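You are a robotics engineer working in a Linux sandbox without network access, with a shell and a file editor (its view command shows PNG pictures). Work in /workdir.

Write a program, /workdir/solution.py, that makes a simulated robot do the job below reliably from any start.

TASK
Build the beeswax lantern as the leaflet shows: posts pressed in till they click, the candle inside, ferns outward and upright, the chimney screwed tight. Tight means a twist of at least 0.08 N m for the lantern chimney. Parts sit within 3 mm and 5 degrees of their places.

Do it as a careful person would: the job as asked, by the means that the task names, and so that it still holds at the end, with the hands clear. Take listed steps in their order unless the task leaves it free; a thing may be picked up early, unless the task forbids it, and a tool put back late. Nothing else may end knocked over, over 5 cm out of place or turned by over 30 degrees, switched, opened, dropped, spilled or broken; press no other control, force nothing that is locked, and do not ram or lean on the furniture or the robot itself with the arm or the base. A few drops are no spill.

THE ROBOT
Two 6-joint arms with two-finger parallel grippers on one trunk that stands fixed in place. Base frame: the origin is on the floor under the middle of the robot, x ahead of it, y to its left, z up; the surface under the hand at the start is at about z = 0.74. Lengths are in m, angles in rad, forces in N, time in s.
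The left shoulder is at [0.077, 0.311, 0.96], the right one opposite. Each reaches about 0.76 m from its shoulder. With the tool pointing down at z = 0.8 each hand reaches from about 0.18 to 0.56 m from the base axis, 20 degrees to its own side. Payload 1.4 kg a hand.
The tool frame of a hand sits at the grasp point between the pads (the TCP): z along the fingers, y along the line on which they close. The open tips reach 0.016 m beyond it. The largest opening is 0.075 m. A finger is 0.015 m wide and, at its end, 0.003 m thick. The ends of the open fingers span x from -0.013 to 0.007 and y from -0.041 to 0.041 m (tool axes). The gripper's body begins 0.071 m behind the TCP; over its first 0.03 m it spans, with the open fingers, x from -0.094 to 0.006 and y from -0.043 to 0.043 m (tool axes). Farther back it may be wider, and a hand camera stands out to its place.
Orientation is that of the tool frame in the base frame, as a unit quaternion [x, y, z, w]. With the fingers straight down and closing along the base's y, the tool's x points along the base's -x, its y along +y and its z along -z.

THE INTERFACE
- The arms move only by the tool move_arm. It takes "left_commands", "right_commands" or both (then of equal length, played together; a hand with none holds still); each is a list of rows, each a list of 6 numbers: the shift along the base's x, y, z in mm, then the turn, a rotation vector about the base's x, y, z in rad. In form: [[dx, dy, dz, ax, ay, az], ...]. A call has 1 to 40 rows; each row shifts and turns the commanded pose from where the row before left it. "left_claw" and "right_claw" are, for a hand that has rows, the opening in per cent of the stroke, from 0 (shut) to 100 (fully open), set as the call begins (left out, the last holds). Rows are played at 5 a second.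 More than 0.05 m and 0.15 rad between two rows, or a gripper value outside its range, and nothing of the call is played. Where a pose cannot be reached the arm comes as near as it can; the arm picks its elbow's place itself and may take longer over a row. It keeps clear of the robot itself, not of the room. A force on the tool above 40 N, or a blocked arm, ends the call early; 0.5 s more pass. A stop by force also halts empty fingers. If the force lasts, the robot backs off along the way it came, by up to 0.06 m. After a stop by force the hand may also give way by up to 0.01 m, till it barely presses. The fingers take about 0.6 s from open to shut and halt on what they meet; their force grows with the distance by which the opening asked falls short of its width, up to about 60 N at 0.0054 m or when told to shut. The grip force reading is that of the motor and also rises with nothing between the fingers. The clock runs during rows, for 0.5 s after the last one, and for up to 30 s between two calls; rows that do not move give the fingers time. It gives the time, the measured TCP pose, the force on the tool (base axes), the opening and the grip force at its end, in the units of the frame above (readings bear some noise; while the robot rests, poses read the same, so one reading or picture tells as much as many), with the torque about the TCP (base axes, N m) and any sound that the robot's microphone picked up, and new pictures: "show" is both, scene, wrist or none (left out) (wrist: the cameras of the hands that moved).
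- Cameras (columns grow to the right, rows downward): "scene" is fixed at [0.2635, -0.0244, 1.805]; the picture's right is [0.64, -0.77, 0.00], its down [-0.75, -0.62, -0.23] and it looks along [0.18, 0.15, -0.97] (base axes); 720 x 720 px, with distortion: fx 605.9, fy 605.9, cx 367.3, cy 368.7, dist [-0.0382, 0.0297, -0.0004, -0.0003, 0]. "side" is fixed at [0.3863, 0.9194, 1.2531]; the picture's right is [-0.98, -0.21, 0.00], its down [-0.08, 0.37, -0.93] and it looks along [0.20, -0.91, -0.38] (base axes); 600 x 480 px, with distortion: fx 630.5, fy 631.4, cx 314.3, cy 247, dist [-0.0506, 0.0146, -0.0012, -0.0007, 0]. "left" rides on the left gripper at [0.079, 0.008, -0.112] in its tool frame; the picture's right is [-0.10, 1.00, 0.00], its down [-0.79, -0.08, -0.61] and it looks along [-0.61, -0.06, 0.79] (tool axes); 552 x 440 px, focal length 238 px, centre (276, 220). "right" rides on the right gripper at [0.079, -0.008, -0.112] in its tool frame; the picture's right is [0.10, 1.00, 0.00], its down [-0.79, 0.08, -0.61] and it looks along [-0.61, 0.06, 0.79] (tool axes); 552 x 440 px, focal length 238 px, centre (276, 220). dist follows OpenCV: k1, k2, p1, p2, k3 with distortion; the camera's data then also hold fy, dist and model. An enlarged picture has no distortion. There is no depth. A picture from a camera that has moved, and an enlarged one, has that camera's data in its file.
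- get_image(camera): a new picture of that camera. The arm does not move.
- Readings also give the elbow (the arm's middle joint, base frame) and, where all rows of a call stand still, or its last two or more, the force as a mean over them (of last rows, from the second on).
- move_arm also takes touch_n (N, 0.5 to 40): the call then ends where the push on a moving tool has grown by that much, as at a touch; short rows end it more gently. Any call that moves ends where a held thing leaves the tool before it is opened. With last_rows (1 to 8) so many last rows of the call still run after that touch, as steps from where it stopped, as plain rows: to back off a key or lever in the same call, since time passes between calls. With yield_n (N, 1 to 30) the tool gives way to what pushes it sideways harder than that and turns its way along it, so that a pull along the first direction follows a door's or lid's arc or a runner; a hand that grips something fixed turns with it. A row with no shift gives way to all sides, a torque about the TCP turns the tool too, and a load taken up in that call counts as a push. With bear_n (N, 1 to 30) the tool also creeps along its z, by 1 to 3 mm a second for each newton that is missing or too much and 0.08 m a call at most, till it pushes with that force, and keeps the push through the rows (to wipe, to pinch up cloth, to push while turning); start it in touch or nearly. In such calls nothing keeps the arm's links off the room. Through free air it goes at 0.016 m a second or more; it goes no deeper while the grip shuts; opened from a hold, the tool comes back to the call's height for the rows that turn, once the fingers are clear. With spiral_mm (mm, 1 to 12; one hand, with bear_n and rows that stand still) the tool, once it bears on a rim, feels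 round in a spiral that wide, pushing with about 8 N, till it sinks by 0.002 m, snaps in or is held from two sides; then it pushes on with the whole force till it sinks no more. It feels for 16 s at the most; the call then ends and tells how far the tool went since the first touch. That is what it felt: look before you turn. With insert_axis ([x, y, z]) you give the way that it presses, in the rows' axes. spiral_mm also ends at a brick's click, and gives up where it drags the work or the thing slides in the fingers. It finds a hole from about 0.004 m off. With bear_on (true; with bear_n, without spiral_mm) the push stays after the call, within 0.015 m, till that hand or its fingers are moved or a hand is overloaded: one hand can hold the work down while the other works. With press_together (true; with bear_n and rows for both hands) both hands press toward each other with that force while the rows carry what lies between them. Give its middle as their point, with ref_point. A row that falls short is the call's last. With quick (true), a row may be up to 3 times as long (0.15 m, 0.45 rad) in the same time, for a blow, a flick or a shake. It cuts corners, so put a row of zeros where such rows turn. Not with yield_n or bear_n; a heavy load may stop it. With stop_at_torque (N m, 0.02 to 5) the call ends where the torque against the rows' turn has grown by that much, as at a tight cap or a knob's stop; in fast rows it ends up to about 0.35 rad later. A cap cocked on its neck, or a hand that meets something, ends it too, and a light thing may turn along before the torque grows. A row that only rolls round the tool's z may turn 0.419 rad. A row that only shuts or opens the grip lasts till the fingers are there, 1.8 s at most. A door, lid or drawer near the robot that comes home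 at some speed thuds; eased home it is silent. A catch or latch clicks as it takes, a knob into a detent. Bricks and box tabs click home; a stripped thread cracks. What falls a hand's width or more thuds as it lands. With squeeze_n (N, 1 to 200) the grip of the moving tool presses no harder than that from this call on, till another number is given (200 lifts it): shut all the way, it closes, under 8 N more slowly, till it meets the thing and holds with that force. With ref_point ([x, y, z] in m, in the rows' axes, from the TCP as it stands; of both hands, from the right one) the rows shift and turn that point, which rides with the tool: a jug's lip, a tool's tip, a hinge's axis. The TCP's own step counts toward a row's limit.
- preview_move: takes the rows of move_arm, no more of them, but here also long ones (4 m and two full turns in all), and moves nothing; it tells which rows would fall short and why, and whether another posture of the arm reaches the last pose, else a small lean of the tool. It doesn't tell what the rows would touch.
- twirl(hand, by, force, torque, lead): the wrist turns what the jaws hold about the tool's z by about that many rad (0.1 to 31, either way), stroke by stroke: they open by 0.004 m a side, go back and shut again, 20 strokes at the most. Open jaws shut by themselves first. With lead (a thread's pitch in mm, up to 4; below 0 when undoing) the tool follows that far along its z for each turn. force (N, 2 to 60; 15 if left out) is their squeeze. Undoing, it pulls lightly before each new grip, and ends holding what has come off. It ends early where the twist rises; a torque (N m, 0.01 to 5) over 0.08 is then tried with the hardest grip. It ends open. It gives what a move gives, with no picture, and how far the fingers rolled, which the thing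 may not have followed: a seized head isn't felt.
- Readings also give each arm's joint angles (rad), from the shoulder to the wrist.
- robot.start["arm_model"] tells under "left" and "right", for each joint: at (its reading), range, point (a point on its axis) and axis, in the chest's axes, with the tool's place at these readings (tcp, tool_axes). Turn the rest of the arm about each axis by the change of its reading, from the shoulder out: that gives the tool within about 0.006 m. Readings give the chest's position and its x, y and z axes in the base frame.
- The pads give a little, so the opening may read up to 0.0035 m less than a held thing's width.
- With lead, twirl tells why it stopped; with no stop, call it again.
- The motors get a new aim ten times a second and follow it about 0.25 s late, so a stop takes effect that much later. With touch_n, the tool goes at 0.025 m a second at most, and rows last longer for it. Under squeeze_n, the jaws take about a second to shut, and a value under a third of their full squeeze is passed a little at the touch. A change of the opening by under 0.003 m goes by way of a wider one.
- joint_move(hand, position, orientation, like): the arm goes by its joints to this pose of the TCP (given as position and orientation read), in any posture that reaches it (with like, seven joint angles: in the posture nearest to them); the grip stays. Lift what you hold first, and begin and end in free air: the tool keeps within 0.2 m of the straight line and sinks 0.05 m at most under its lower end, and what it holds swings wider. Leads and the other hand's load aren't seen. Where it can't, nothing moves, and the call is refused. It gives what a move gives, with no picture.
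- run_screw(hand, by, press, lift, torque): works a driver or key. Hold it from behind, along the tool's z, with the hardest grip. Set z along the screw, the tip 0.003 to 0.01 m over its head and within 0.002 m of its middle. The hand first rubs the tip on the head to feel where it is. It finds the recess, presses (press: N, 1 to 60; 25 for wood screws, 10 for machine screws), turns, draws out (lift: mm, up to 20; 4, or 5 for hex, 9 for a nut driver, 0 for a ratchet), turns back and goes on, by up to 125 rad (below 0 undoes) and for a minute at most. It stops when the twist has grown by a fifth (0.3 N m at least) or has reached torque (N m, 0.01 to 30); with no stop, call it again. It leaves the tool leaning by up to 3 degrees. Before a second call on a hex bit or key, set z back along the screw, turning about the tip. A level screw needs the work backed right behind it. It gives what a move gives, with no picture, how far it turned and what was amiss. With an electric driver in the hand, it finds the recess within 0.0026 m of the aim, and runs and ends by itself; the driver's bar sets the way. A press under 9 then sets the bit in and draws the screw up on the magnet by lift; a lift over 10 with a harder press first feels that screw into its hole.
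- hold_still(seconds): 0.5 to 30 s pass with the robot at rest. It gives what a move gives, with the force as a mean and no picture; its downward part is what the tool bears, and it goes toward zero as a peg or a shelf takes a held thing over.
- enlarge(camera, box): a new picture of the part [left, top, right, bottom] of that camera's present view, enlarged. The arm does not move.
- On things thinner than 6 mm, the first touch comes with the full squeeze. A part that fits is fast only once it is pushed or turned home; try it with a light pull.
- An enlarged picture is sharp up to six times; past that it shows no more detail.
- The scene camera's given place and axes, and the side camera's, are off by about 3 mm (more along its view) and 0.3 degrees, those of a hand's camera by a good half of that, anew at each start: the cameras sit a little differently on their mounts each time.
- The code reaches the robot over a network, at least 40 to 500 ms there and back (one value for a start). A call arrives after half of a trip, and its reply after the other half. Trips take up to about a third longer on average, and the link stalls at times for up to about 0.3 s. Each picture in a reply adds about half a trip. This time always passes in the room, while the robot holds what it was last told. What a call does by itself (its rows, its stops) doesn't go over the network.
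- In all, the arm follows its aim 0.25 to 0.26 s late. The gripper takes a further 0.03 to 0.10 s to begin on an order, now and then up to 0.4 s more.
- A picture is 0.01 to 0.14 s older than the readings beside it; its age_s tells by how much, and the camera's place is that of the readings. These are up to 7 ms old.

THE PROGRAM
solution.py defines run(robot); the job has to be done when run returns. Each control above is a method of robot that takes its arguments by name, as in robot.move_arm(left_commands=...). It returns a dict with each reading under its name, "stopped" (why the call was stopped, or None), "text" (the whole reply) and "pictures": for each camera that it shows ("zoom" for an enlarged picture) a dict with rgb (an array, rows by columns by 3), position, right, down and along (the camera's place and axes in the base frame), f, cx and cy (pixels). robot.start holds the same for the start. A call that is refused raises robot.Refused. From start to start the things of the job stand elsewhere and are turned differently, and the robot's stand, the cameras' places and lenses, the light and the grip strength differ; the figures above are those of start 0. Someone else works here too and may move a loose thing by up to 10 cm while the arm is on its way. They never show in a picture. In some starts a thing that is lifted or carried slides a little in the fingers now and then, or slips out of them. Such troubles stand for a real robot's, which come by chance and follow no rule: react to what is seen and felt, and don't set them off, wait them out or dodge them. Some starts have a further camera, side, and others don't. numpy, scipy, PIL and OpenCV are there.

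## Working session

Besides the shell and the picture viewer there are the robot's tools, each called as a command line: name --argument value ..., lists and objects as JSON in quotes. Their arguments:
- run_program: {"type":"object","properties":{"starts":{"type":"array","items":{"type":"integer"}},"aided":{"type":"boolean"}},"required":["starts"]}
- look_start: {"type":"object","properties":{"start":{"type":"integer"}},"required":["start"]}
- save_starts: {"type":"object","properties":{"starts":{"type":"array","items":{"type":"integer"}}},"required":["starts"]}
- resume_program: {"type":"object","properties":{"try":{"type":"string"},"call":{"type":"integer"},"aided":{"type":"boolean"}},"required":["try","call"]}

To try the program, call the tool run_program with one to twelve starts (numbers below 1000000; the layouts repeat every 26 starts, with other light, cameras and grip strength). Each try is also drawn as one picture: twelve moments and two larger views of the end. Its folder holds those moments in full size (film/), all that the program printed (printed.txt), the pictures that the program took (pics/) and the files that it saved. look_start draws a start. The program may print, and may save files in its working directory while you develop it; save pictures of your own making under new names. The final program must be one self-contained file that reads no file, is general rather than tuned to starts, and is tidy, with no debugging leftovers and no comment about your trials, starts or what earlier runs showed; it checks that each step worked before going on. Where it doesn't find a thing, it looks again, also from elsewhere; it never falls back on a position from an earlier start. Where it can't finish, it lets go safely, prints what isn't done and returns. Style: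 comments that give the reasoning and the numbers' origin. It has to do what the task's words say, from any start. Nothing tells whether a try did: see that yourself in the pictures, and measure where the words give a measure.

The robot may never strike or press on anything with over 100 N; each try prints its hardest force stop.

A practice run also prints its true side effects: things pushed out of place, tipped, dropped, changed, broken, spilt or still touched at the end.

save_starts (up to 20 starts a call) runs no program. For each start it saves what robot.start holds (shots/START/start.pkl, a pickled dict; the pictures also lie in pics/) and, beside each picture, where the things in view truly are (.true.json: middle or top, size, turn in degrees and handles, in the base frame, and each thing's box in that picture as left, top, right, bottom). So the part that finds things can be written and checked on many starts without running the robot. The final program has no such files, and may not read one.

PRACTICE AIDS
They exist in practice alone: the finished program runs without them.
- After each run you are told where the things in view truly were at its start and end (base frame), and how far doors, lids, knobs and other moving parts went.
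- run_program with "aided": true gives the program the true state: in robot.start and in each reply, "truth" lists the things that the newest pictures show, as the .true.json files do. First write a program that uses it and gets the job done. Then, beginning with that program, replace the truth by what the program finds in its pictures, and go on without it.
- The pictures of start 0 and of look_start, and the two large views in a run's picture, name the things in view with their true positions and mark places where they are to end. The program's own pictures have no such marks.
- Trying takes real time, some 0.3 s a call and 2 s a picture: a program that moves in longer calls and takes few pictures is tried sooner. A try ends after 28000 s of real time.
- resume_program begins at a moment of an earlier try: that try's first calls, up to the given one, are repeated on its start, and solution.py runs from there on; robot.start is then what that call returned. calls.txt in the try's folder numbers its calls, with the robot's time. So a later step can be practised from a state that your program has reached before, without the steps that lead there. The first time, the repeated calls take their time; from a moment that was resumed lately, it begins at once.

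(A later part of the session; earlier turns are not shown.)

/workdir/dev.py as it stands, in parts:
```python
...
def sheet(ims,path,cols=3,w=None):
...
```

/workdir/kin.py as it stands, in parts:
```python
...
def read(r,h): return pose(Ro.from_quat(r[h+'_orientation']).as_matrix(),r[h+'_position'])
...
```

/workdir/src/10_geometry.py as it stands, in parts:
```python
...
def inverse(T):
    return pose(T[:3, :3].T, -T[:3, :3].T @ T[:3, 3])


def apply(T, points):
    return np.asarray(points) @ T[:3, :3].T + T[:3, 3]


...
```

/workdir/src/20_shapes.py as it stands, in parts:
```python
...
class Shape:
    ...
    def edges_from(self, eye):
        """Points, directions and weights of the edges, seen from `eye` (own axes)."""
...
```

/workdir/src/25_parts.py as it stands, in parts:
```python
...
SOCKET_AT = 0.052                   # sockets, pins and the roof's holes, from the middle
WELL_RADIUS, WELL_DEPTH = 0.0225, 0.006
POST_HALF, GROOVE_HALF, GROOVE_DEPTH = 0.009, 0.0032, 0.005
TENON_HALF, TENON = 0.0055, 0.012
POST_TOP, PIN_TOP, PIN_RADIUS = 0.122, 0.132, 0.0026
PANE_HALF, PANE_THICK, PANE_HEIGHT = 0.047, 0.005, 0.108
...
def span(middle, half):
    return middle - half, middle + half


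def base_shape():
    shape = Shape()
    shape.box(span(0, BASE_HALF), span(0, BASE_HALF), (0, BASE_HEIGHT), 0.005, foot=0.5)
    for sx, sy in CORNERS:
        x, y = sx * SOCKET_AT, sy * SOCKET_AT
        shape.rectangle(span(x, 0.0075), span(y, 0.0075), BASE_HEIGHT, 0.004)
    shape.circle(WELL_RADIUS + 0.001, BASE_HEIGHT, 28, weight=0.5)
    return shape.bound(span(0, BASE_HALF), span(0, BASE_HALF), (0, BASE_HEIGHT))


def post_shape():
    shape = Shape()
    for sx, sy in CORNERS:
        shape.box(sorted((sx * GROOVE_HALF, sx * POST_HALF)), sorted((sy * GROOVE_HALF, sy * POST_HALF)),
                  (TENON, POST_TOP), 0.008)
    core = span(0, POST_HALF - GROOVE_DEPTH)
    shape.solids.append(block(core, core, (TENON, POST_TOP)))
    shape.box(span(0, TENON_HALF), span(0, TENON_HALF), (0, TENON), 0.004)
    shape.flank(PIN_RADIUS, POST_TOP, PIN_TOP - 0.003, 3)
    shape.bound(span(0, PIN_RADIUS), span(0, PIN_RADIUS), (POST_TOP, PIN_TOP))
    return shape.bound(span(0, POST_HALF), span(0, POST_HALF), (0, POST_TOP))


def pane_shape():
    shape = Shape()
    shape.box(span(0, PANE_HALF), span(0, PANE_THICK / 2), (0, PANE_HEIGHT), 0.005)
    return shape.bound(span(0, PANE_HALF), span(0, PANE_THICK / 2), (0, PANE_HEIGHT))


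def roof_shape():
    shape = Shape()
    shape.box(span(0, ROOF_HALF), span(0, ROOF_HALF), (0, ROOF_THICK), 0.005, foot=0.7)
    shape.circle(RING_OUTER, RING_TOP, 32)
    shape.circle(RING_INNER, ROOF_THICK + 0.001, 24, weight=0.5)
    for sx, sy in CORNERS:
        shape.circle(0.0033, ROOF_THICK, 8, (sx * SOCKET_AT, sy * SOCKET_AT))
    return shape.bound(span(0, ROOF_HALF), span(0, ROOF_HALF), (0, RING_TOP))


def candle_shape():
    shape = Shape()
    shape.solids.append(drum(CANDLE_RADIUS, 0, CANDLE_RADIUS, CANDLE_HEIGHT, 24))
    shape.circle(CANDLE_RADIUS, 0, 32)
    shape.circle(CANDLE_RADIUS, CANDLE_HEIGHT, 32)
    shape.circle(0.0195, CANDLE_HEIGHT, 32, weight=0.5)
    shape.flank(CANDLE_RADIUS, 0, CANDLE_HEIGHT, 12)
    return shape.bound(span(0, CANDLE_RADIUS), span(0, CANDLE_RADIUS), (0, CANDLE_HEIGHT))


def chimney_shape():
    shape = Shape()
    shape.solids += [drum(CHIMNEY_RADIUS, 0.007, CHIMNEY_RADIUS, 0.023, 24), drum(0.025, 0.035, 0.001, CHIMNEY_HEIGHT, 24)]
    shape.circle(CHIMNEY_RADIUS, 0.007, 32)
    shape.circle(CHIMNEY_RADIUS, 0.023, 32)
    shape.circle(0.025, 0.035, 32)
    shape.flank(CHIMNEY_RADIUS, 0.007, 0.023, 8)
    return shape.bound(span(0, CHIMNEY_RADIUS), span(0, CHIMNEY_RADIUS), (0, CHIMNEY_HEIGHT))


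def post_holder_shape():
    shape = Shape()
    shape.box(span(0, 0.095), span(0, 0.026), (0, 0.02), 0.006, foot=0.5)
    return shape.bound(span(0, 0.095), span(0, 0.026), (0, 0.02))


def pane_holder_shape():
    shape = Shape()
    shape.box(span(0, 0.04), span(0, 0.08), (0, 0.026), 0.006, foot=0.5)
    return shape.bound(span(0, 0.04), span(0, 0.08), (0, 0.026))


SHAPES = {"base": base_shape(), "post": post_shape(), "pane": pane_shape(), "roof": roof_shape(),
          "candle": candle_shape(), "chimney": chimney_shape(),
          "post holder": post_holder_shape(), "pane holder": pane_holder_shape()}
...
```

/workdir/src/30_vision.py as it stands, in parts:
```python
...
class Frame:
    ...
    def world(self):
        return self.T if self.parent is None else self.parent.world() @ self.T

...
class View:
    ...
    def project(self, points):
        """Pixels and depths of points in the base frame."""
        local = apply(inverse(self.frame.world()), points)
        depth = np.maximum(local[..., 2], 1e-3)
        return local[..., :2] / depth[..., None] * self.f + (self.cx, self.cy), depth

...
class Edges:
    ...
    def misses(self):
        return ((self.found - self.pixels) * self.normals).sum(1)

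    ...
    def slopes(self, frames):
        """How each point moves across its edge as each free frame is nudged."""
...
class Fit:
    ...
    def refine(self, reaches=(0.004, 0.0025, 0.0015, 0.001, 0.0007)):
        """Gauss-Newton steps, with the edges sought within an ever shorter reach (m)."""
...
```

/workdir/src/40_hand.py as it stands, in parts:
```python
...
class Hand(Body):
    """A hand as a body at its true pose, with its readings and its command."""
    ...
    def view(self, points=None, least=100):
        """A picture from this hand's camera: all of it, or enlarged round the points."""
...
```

run_program --starts '[0]'

```text
start 0: the program ran to its end; ended at 118 s after 75 calls; force stops 0; side effects: none; picture: runs/011_start0/film.png
truly, at the start (base frame, m): lantern base middle [0.443, -0.037, 0.753], turned 44.0 degrees; votive candle middle [0.748, -0.224, 0.765], turned -90.0 degrees; beeswax pane middle [0.412, -0.276, 0.8], turned -88.0 degrees; beeswax pane middle [0.452, -0.274, 0.8], turned -88.0 degrees; beeswax pane middle [0.492, -0.273, 0.8], turned -88.0 degrees; beeswax pane middle [0.532, -0.272, 0.8], turned -88.0 degrees; lantern roof middle [0.587, 0.19, 0.746], turned 162.0 degrees; lantern post middle [0.457, 0.25, 0.814], turned -90.0 degrees; lantern post middle [0.457, 0.202, 0.814], turned -90.0 degrees; lantern post middle [0.457, 0.154, 0.814], turned -90.0 degrees; lantern post middle [0.456, 0.106, 0.814], turned -90.0 degrees; lantern chimney middle [0.589, -0.1, 0.762], turned -167.0 degrees; pane holder middle [0.472, -0.274, 0.753], turned -88.0 degrees; post holder middle [0.457, 0.178, 0.75], turned -90.0 degrees; roof rest middle [0.603, 0.355, 0.746], turned -90.0 degrees
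truly, at the end (base frame, m): lantern base middle [0.33, -0.027, 0.753], turned 44.0 degrees; votive candle middle [0.748, -0.224, 0.765], turned -90.0 degrees; beeswax pane middle [0.412, -0.276, 0.8], turned -88.0 degrees; beeswax pane middle [0.452, -0.274, 0.8], turned -88.0 degrees; beeswax pane middle [0.492, -0.273, 0.8], turned -88.0 degrees; beeswax pane middle [0.532, -0.272, 0.8], turned -88.0 degrees; lantern roof middle [0.587, 0.19, 0.746], turned 162.0 degrees; lantern post middle [0.457, 0.25, 0.814], turned -91.0 degrees; lantern post middle [0.457, 0.202, 0.814], turned -91.0 degrees; lantern post middle [0.456, 0.154, 0.814], turned -91.0 degrees; lantern post middle [0.403, -0.028, 0.82], turned -136.0 degrees; lantern chimney middle [0.589, -0.1, 0.762], turned -167.0 degrees; pane holder middle [0.472, -0.274, 0.753], turned -88.0 degrees; post holder middle [0.456, 0.178, 0.75], turned -91.0 degrees; leaflet middle [0.836, 0.035, 0.873], turned -97.0 degrees
```

```bash
cd /workdir && cat runs/011_start0/out.txt; ls runs/011_start0 runs/011_start0/pics | grep -v json | tr '\n' ' '
```

```text
  fit 1 base [  0.75 408.  ] [('hand', [2.8, -3.8, -3.5, 14.3, 22.8, 47.2]), ('base', [-0.0, 0.1, -0.0, -0.1, -0.1, 4.7])]
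6 over true [442.3 -36.8 787.5] lag [ -1. -15.  -0.   1.  -6.   6.] F [-0.1  0.6  1.1] w 0.0196 0.1 
7 in true [443.5 -36.6 777.4] lag [  3. -20.  -8.  12.  -2.  -3.] F [-0.2  0.2  3.5] w 0.0196 0.1 
8 spread true [440.1 -39.  777.3] lag [  3. -18. -12.  33.   1.   7.] F [-2.9 -0.6  2.8] w 0.0372 0.2 
9 dragged true [319.6 -26.3 778.8] lag [ -36.  -19.  -43. -143.   97.  -17.] F [ 9.9 -0.9  2.1] w 0.0373 0.0 
[-13.5  -2.4   1.1   0.7 -42.9  20.6]
10 relaxed true [323.2 -25.6 779.4] lag [-6. -0. -2. -9.  9. -4.] F [-0.8 -2.3 -1.1] w 0.0373 0.1 
11 let go true [323.6 -25.5 780.1] lag [-4. -2. -2. -9. 11. -0.] F [-0.5 -1.1  0.1] w 0.0199 0.1 
  fit 2 base [  0.76 414.  ] [('base', [-0.2, -2.9, 0.0, 0.1, 0.4, 5.2]), ('hand', [1.0, -0.2, 2.3, 1.8, -1.1, -0.3])]
[[ 0.7204 -0.6936  0.0003  0.3301]
 [ 0.6936  0.7204  0.0002 -0.0247]
 [-0.0004  0.0001  1.      0.74  ]
 [ 0.      0.      0.      1.    ]]
  fit 3 post holder [  0.76 996.  ] [('hand', [0.9, -5.4, -7.1, 25.2, -50.6, -47.8]), ('post holder', [0.0, 0.2, -0.0, -0.4, 0.1, -2.2])]
  fit 4 post [  0.81 804.  ] [('hand', [0.3, -0.2, -0.3, -0.7, 0.1, 1.2]), ('post holder', [-0.1, 0.2, -0.0, -0.0, -0.4, 1.7])]
True [ 0.1 -0.2  0.7  0.7  4.1  2.6]
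28 at post true [457.5 105.9 855.3] lag [ -1.  -2.  11. -11.  -2.   1.] F [-1.  -0.9  0.4] w 0.0296 0.2 
29 shut true [457.5 105.9 855.3] lag [ -1.  -2.  11. -11.  -2.   1.] F [-1.   0.4 -0.5] w 0.0171 60.1 
30 lifted true [456.8 105.5 882.9] lag [-2. 17.  5. -3. -4. -5.] F [ 0.3  0.5 -2.1] w 0.0171 59.9 
seat [ 0.4037 -0.0261  0.754 ] -46.237751248003576
31 above true [401.6 -25.8 900. ] lag [ -2. -14.  15.  -5.   3.   7.] F [-4.9  4.8 -1.2] w 0.0171 59.7 
  fit 5 held [  0.86 212.  ] [('post', [0.1, 0.9, -0.7, -11.6, 7.9, -3.2])]
  fit 6 base [  0.76 112.  ] [('hand', [3.4, 1.0, 1.3, -1.4, 4.4, 3.3])]
True [-0.  -0.5 19.8 -4.1 -4.7  1.3]
  fit 7 both [  0.82 296.  ] [('hand', [0.6, 0.1, 0.1, -0.0, -1.0, 1.0]), ('post', [-0.0, 0.0, -0.1, -3.8, 0.6, 1.6])]
True [-0.3  0.4 19.9 -1.9 -3.6  1.8]
True [-0.  -0.3 16.  -3.3  1.5 -0.2]
  fit 8 both [  0.82 293.  ] [('hand', [0.5, -0.3, -0.1, -0.5, -2.2, -0.2]), ('post', [0.0, -0.0, 0.0, -0.5, -0.3, 1.3])]
True [ 0.1  0.4 16.5  1.3  1.8 -2.7]
60 entered true [402.4 -24.2 868.5] lag [  2. -12. -12.  11.   4.  -3.] F [-0.1 -0.4  1.5] w 0.0171 60.4 
[0.4 0.4 6.4 1.2 0.5 0.1]
62 press 2 true [402.6 -23.9 861.5] lag [  0. -14.   1.  -9.   1.   1.] F [0.8 0.1 2.9] w 0.0171 59.6 
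[-0.1  0.5 -0.6  3.   1.9  0.4]
63 press 5 true [403.7 -24.9 860.1] lag [  1. -19. -24.  -3.  -2.   2.] F [-4.2  3.2  3.8] w 0.0171 59.9 ['heard: snap']
[-0.1  1.7 -2.  -0.1  1.6  0.5]
64 press 10 true [403.7 -24.3 859.2] lag [  0. -51. -31. -11.  -3.  -0.] F [0.2 1.  9.1] w 0.0171 60.2 
[-0.8  1.3 -2.9  0.8  4.1 -1. ]
65 press 15 true [403.7 -24.3 859.2] lag [  1. -79. -47. -13.  -7.   1.] F [-0.2 -0.2 12.9] w 0.0171 60.0 
[-0.8  1.3 -2.9  0.8  4.1 -1. ]
66 press 20 true [403.5 -24.  858.6] lag [   0. -102.  -70.   -7.  -10.   -1.] F [-2.3  1.8 18.5] w 0.0171 60.1 
[-0.9  0.5 -3.4 -4.1  4.3 -2.9]
67 press 25 true [403.  -23.1 857.1] lag [   1. -124.  -93.    0.  -12.    0.] F [-0.2  0.5 23.6] w 0.0171 60.2 
[ -1.4  -1.5  -4.9 -13.3   5.6  -2.3]
68 press 30 true [401.2 -22.2 853.4] lag [   3. -145. -107.    1.  -14.    1.] F [-1.5  1.6 26.5] w 0.0171 60.1 
[ -0.8  -4.7  -8.7 -25.3   6.9  -3.7]
70 relax true [404.1 -25.6 860. ] lag [  0. -12.  -4.  -9.  -4.   2.] F [-1.4  3.5  0.5] w 0.0171 59.9 
71 pull true [403.8 -25.8 860.5] lag [ 1. 34. -1.  2.  5. -3.] F [ 3.6 -2.3 -2.7] w 0.0171 59.6 
[ 0.1  2.5 -1.6  0.7  3.9 -4.1]
runs/011_start0: calls.txt film film.png fit001_base.jpg fit002_base.jpg fit003_post holder.jpg fit004_post.jpg fit005_held.jpg fit006_base.jpg fit007_both.jpg fit008_both.jpg log.pkl out.txt pics printed.txt solution.py  runs/011_start0/pics: 000_left.png 000_right.png 000_scene.png 000_side.png 004_right.png 005_zoom.png 018_right.png 019_zoom.png 024_left.png 025_zoom.png 031_left.png 032_zoom.png 033_zoom.png 045_right.png 046_zoom.png 047_zoom.png 048_left.png 049_zoom.png 054_left.png 055_zoom.png 062_left.png 063_zoom.png 073_zoom.png 076_zoom.png 085_zoom.png 092_right.png 
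```

```bash
cd /workdir && python3 -c "
from lib import *
d='runs/011_start0/pics/'
sheet([d+f+'.png' for f in ('033_zoom','046_zoom','047_zoom','073_zoom','076_zoom','085_zoom')],'v/a.png',3)"
```

```text
(no output)
```

View /workdir/v/a.png

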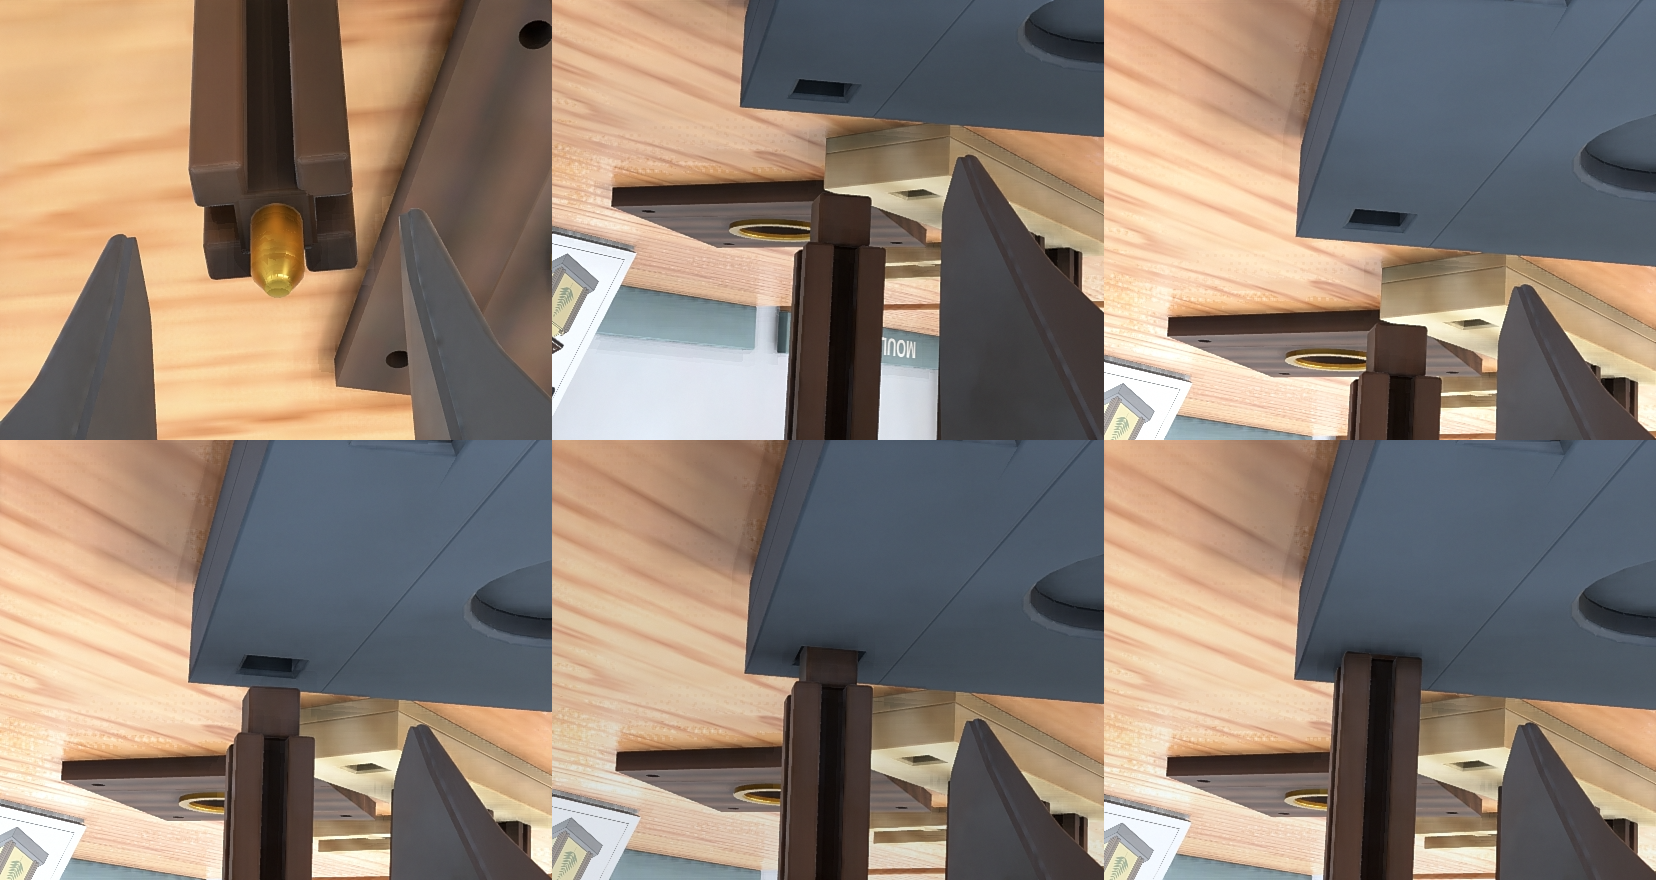

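View /workdir/runs/011_start0/fit008_both.jpg

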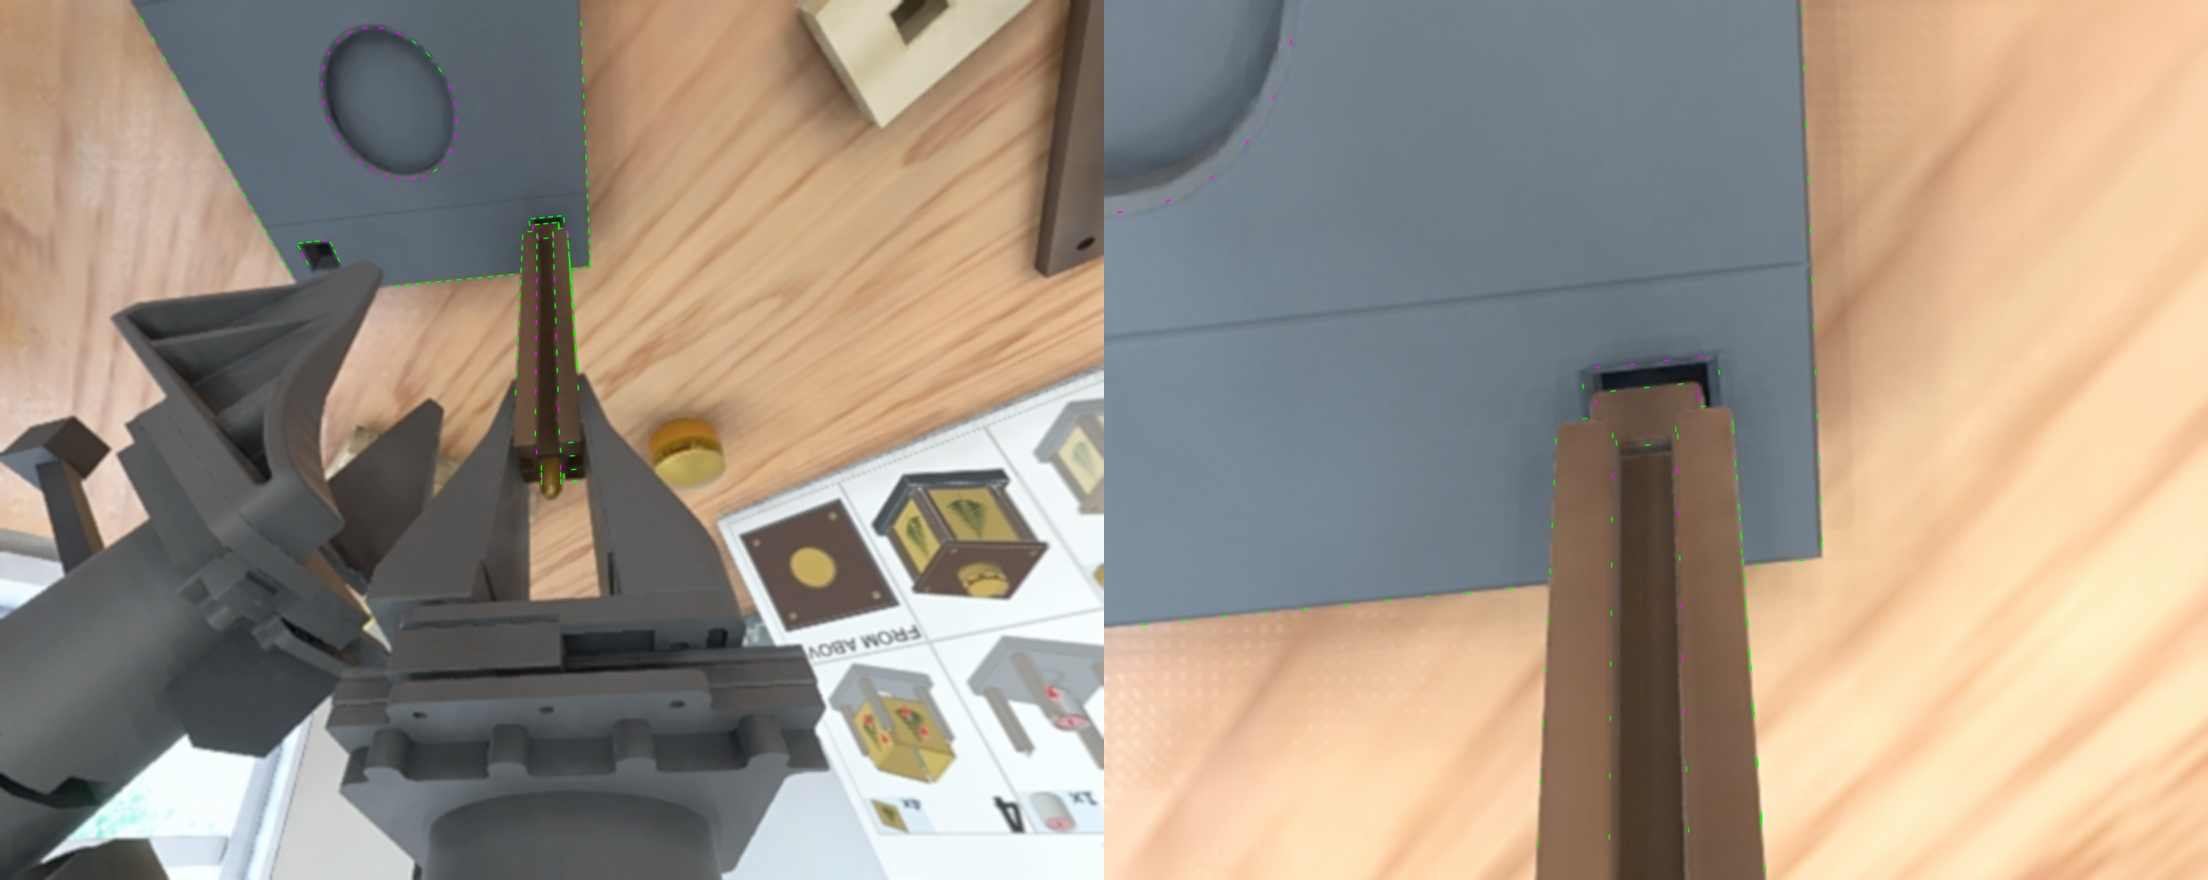

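```bash
cd /workdir
cat > dims.py <<'E'
"""Development: fits part sizes together with the poses."""
from lib import *
import lib
def refit(groups,params,rounds=4,reaches=(0.001,0.0007,0.0005)):
    """groups: list of callables -> Fit (fresh, at the last poses). params: names of globals in lib."""
    def rebuild():
        for k,f in MAKERS.items():
            new=getattr(lib,f)(); SHAPES[k].__dict__.update(new.__dict__)
    for _ in range(rounds):
        H=np.eye(len(params))/0.002**2; g=np.zeros(len(params))
        for make in groups:
            fit=make().refine(reaches); A=[];B=[];m=[];w=[]
            for e in fit.sets:
                T=e.body.world(); eye=apply(inverse(T),e.view.frame.world()[:3,3])
                P0=e.body.shape.edges_from(eye)[0]
                idx=np.array([np.argmin(norm(P0-p,axis=1)) for p in e.points]); cols=[]
                for n in params:
                    setattr(lib,n,getattr(lib,n)+1e-6); P1=getattr(lib,MAKERS[e.body.kind])().edges_from(eye)[0]; setattr(lib,n,getattr(lib,n)-1e-6)
                    if len(P1)!=len(P0): cols.append(np.zeros(len(idx))); continue
                    cols.append(((e.view.project(apply(T,e.points+(P1-P0)[idx]))[0]-e.pixels)*e.normals).sum(1)/1e-6)
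                miss=e.misses(); A.append(e.slopes(fit.frames)); B.append(np.array(cols).T); m.append(miss); w.append(e.weights*e.strength/(1+(miss/(0.5*e.window))**2)/np.maximum(1.0,0.3*e.window)**2)
            A,B,m,w=np.vstack(A),np.vstack(B),np.concatenate(m),np.concatenate(w)
            Hp=A.T@(A*w[:,None])+fit.prior; X=np.linalg.solve(Hp,A.T@(B*w[:,None]))
            H+=B.T@(B*w[:,None])-(A.T@(B*w[:,None])).T@X; g+=B.T@(m*w)
        d=np.linalg.solve(H,g)
        for n,x in zip(params,d): setattr(lib,n,getattr(lib,n)+x)
        rebuild()
    for n,s in zip(params,np.sqrt(np.diag(np.linalg.inv(H)))): print(n,round(getattr(lib,n)*1000,2),'+-',round(s*1000,2))
MAKERS={'base':'base_shape','post':'post_shape','pane':'pane_shape','roof':'roof_shape','candle':'candle_shape','chimney':'chimney_shape','post holder':'post_holder_shape','pane holder':'pane_holder_shape'}
E
python3 - <<'E'
s=open('src/25_parts.py').read()
s=s.replace("WELL_RADIUS, WELL_DEPTH = 0.0225, 0.006","SOCKET_MOUTH, WELL_MOUTH, WELL_DEPTH = 0.0075, 0.0235, 0.006").replace("span(x, 0.0075), span(y, 0.0075)","span(x, SOCKET_MOUTH), span(y, SOCKET_MOUTH)").replace("WELL_RADIUS + 0.001","WELL_MOUTH")
s=s.replace("0.009, 0.0032, 0.005","0.009, 0.003, 0.005").replace("TENON_HALF, TENON = 0.0055","TENON_HALF, TENON = 0.0058").replace("0.132, 0.0026","0.132, 0.003")
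open('src/25_parts.py','w').write(s)
E
cat > src/75_moves.py <<'E'
E
rm src/75_moves.py; grep -n "PIN_RADIUS\b.*=" src/25_parts.py; head -30 runs/011_start0/calls.txt
```

```text
9:POST_TOP, PIN_TOP, PIN_RADIUS = 0.122, 0.132, 0.003
1 4.0 s move_arm
2 6.7 s move_arm
3 6.9 s get_image
4 7.1 s enlarge
5 10.7 s move_arm
6 11.8 s move_arm
7 13.5 s move_arm
8 19.7 s move_arm
9 25.2 s move_arm
10 26.6 s move_arm
11 28.3 s move_arm
12 31.6 s move_arm
13 31.7 s get_image
14 31.9 s enlarge
15 39.7 s move_arm
16 45.8 s move_arm
17 45.9 s get_image
18 46.1 s enlarge
19 50.1 s move_arm
20 51.2 s move_arm
21 52.2 s move_arm
22 53.2 s move_arm
23 53.4 s get_image
24 53.6 s enlarge
25 55.0 s enlarge
26 57.1 s move_arm
27 58.2 s move_arm
28 59.2 s move_arm
29 60.9 s move_arm
30 63.0 s move_arm
```

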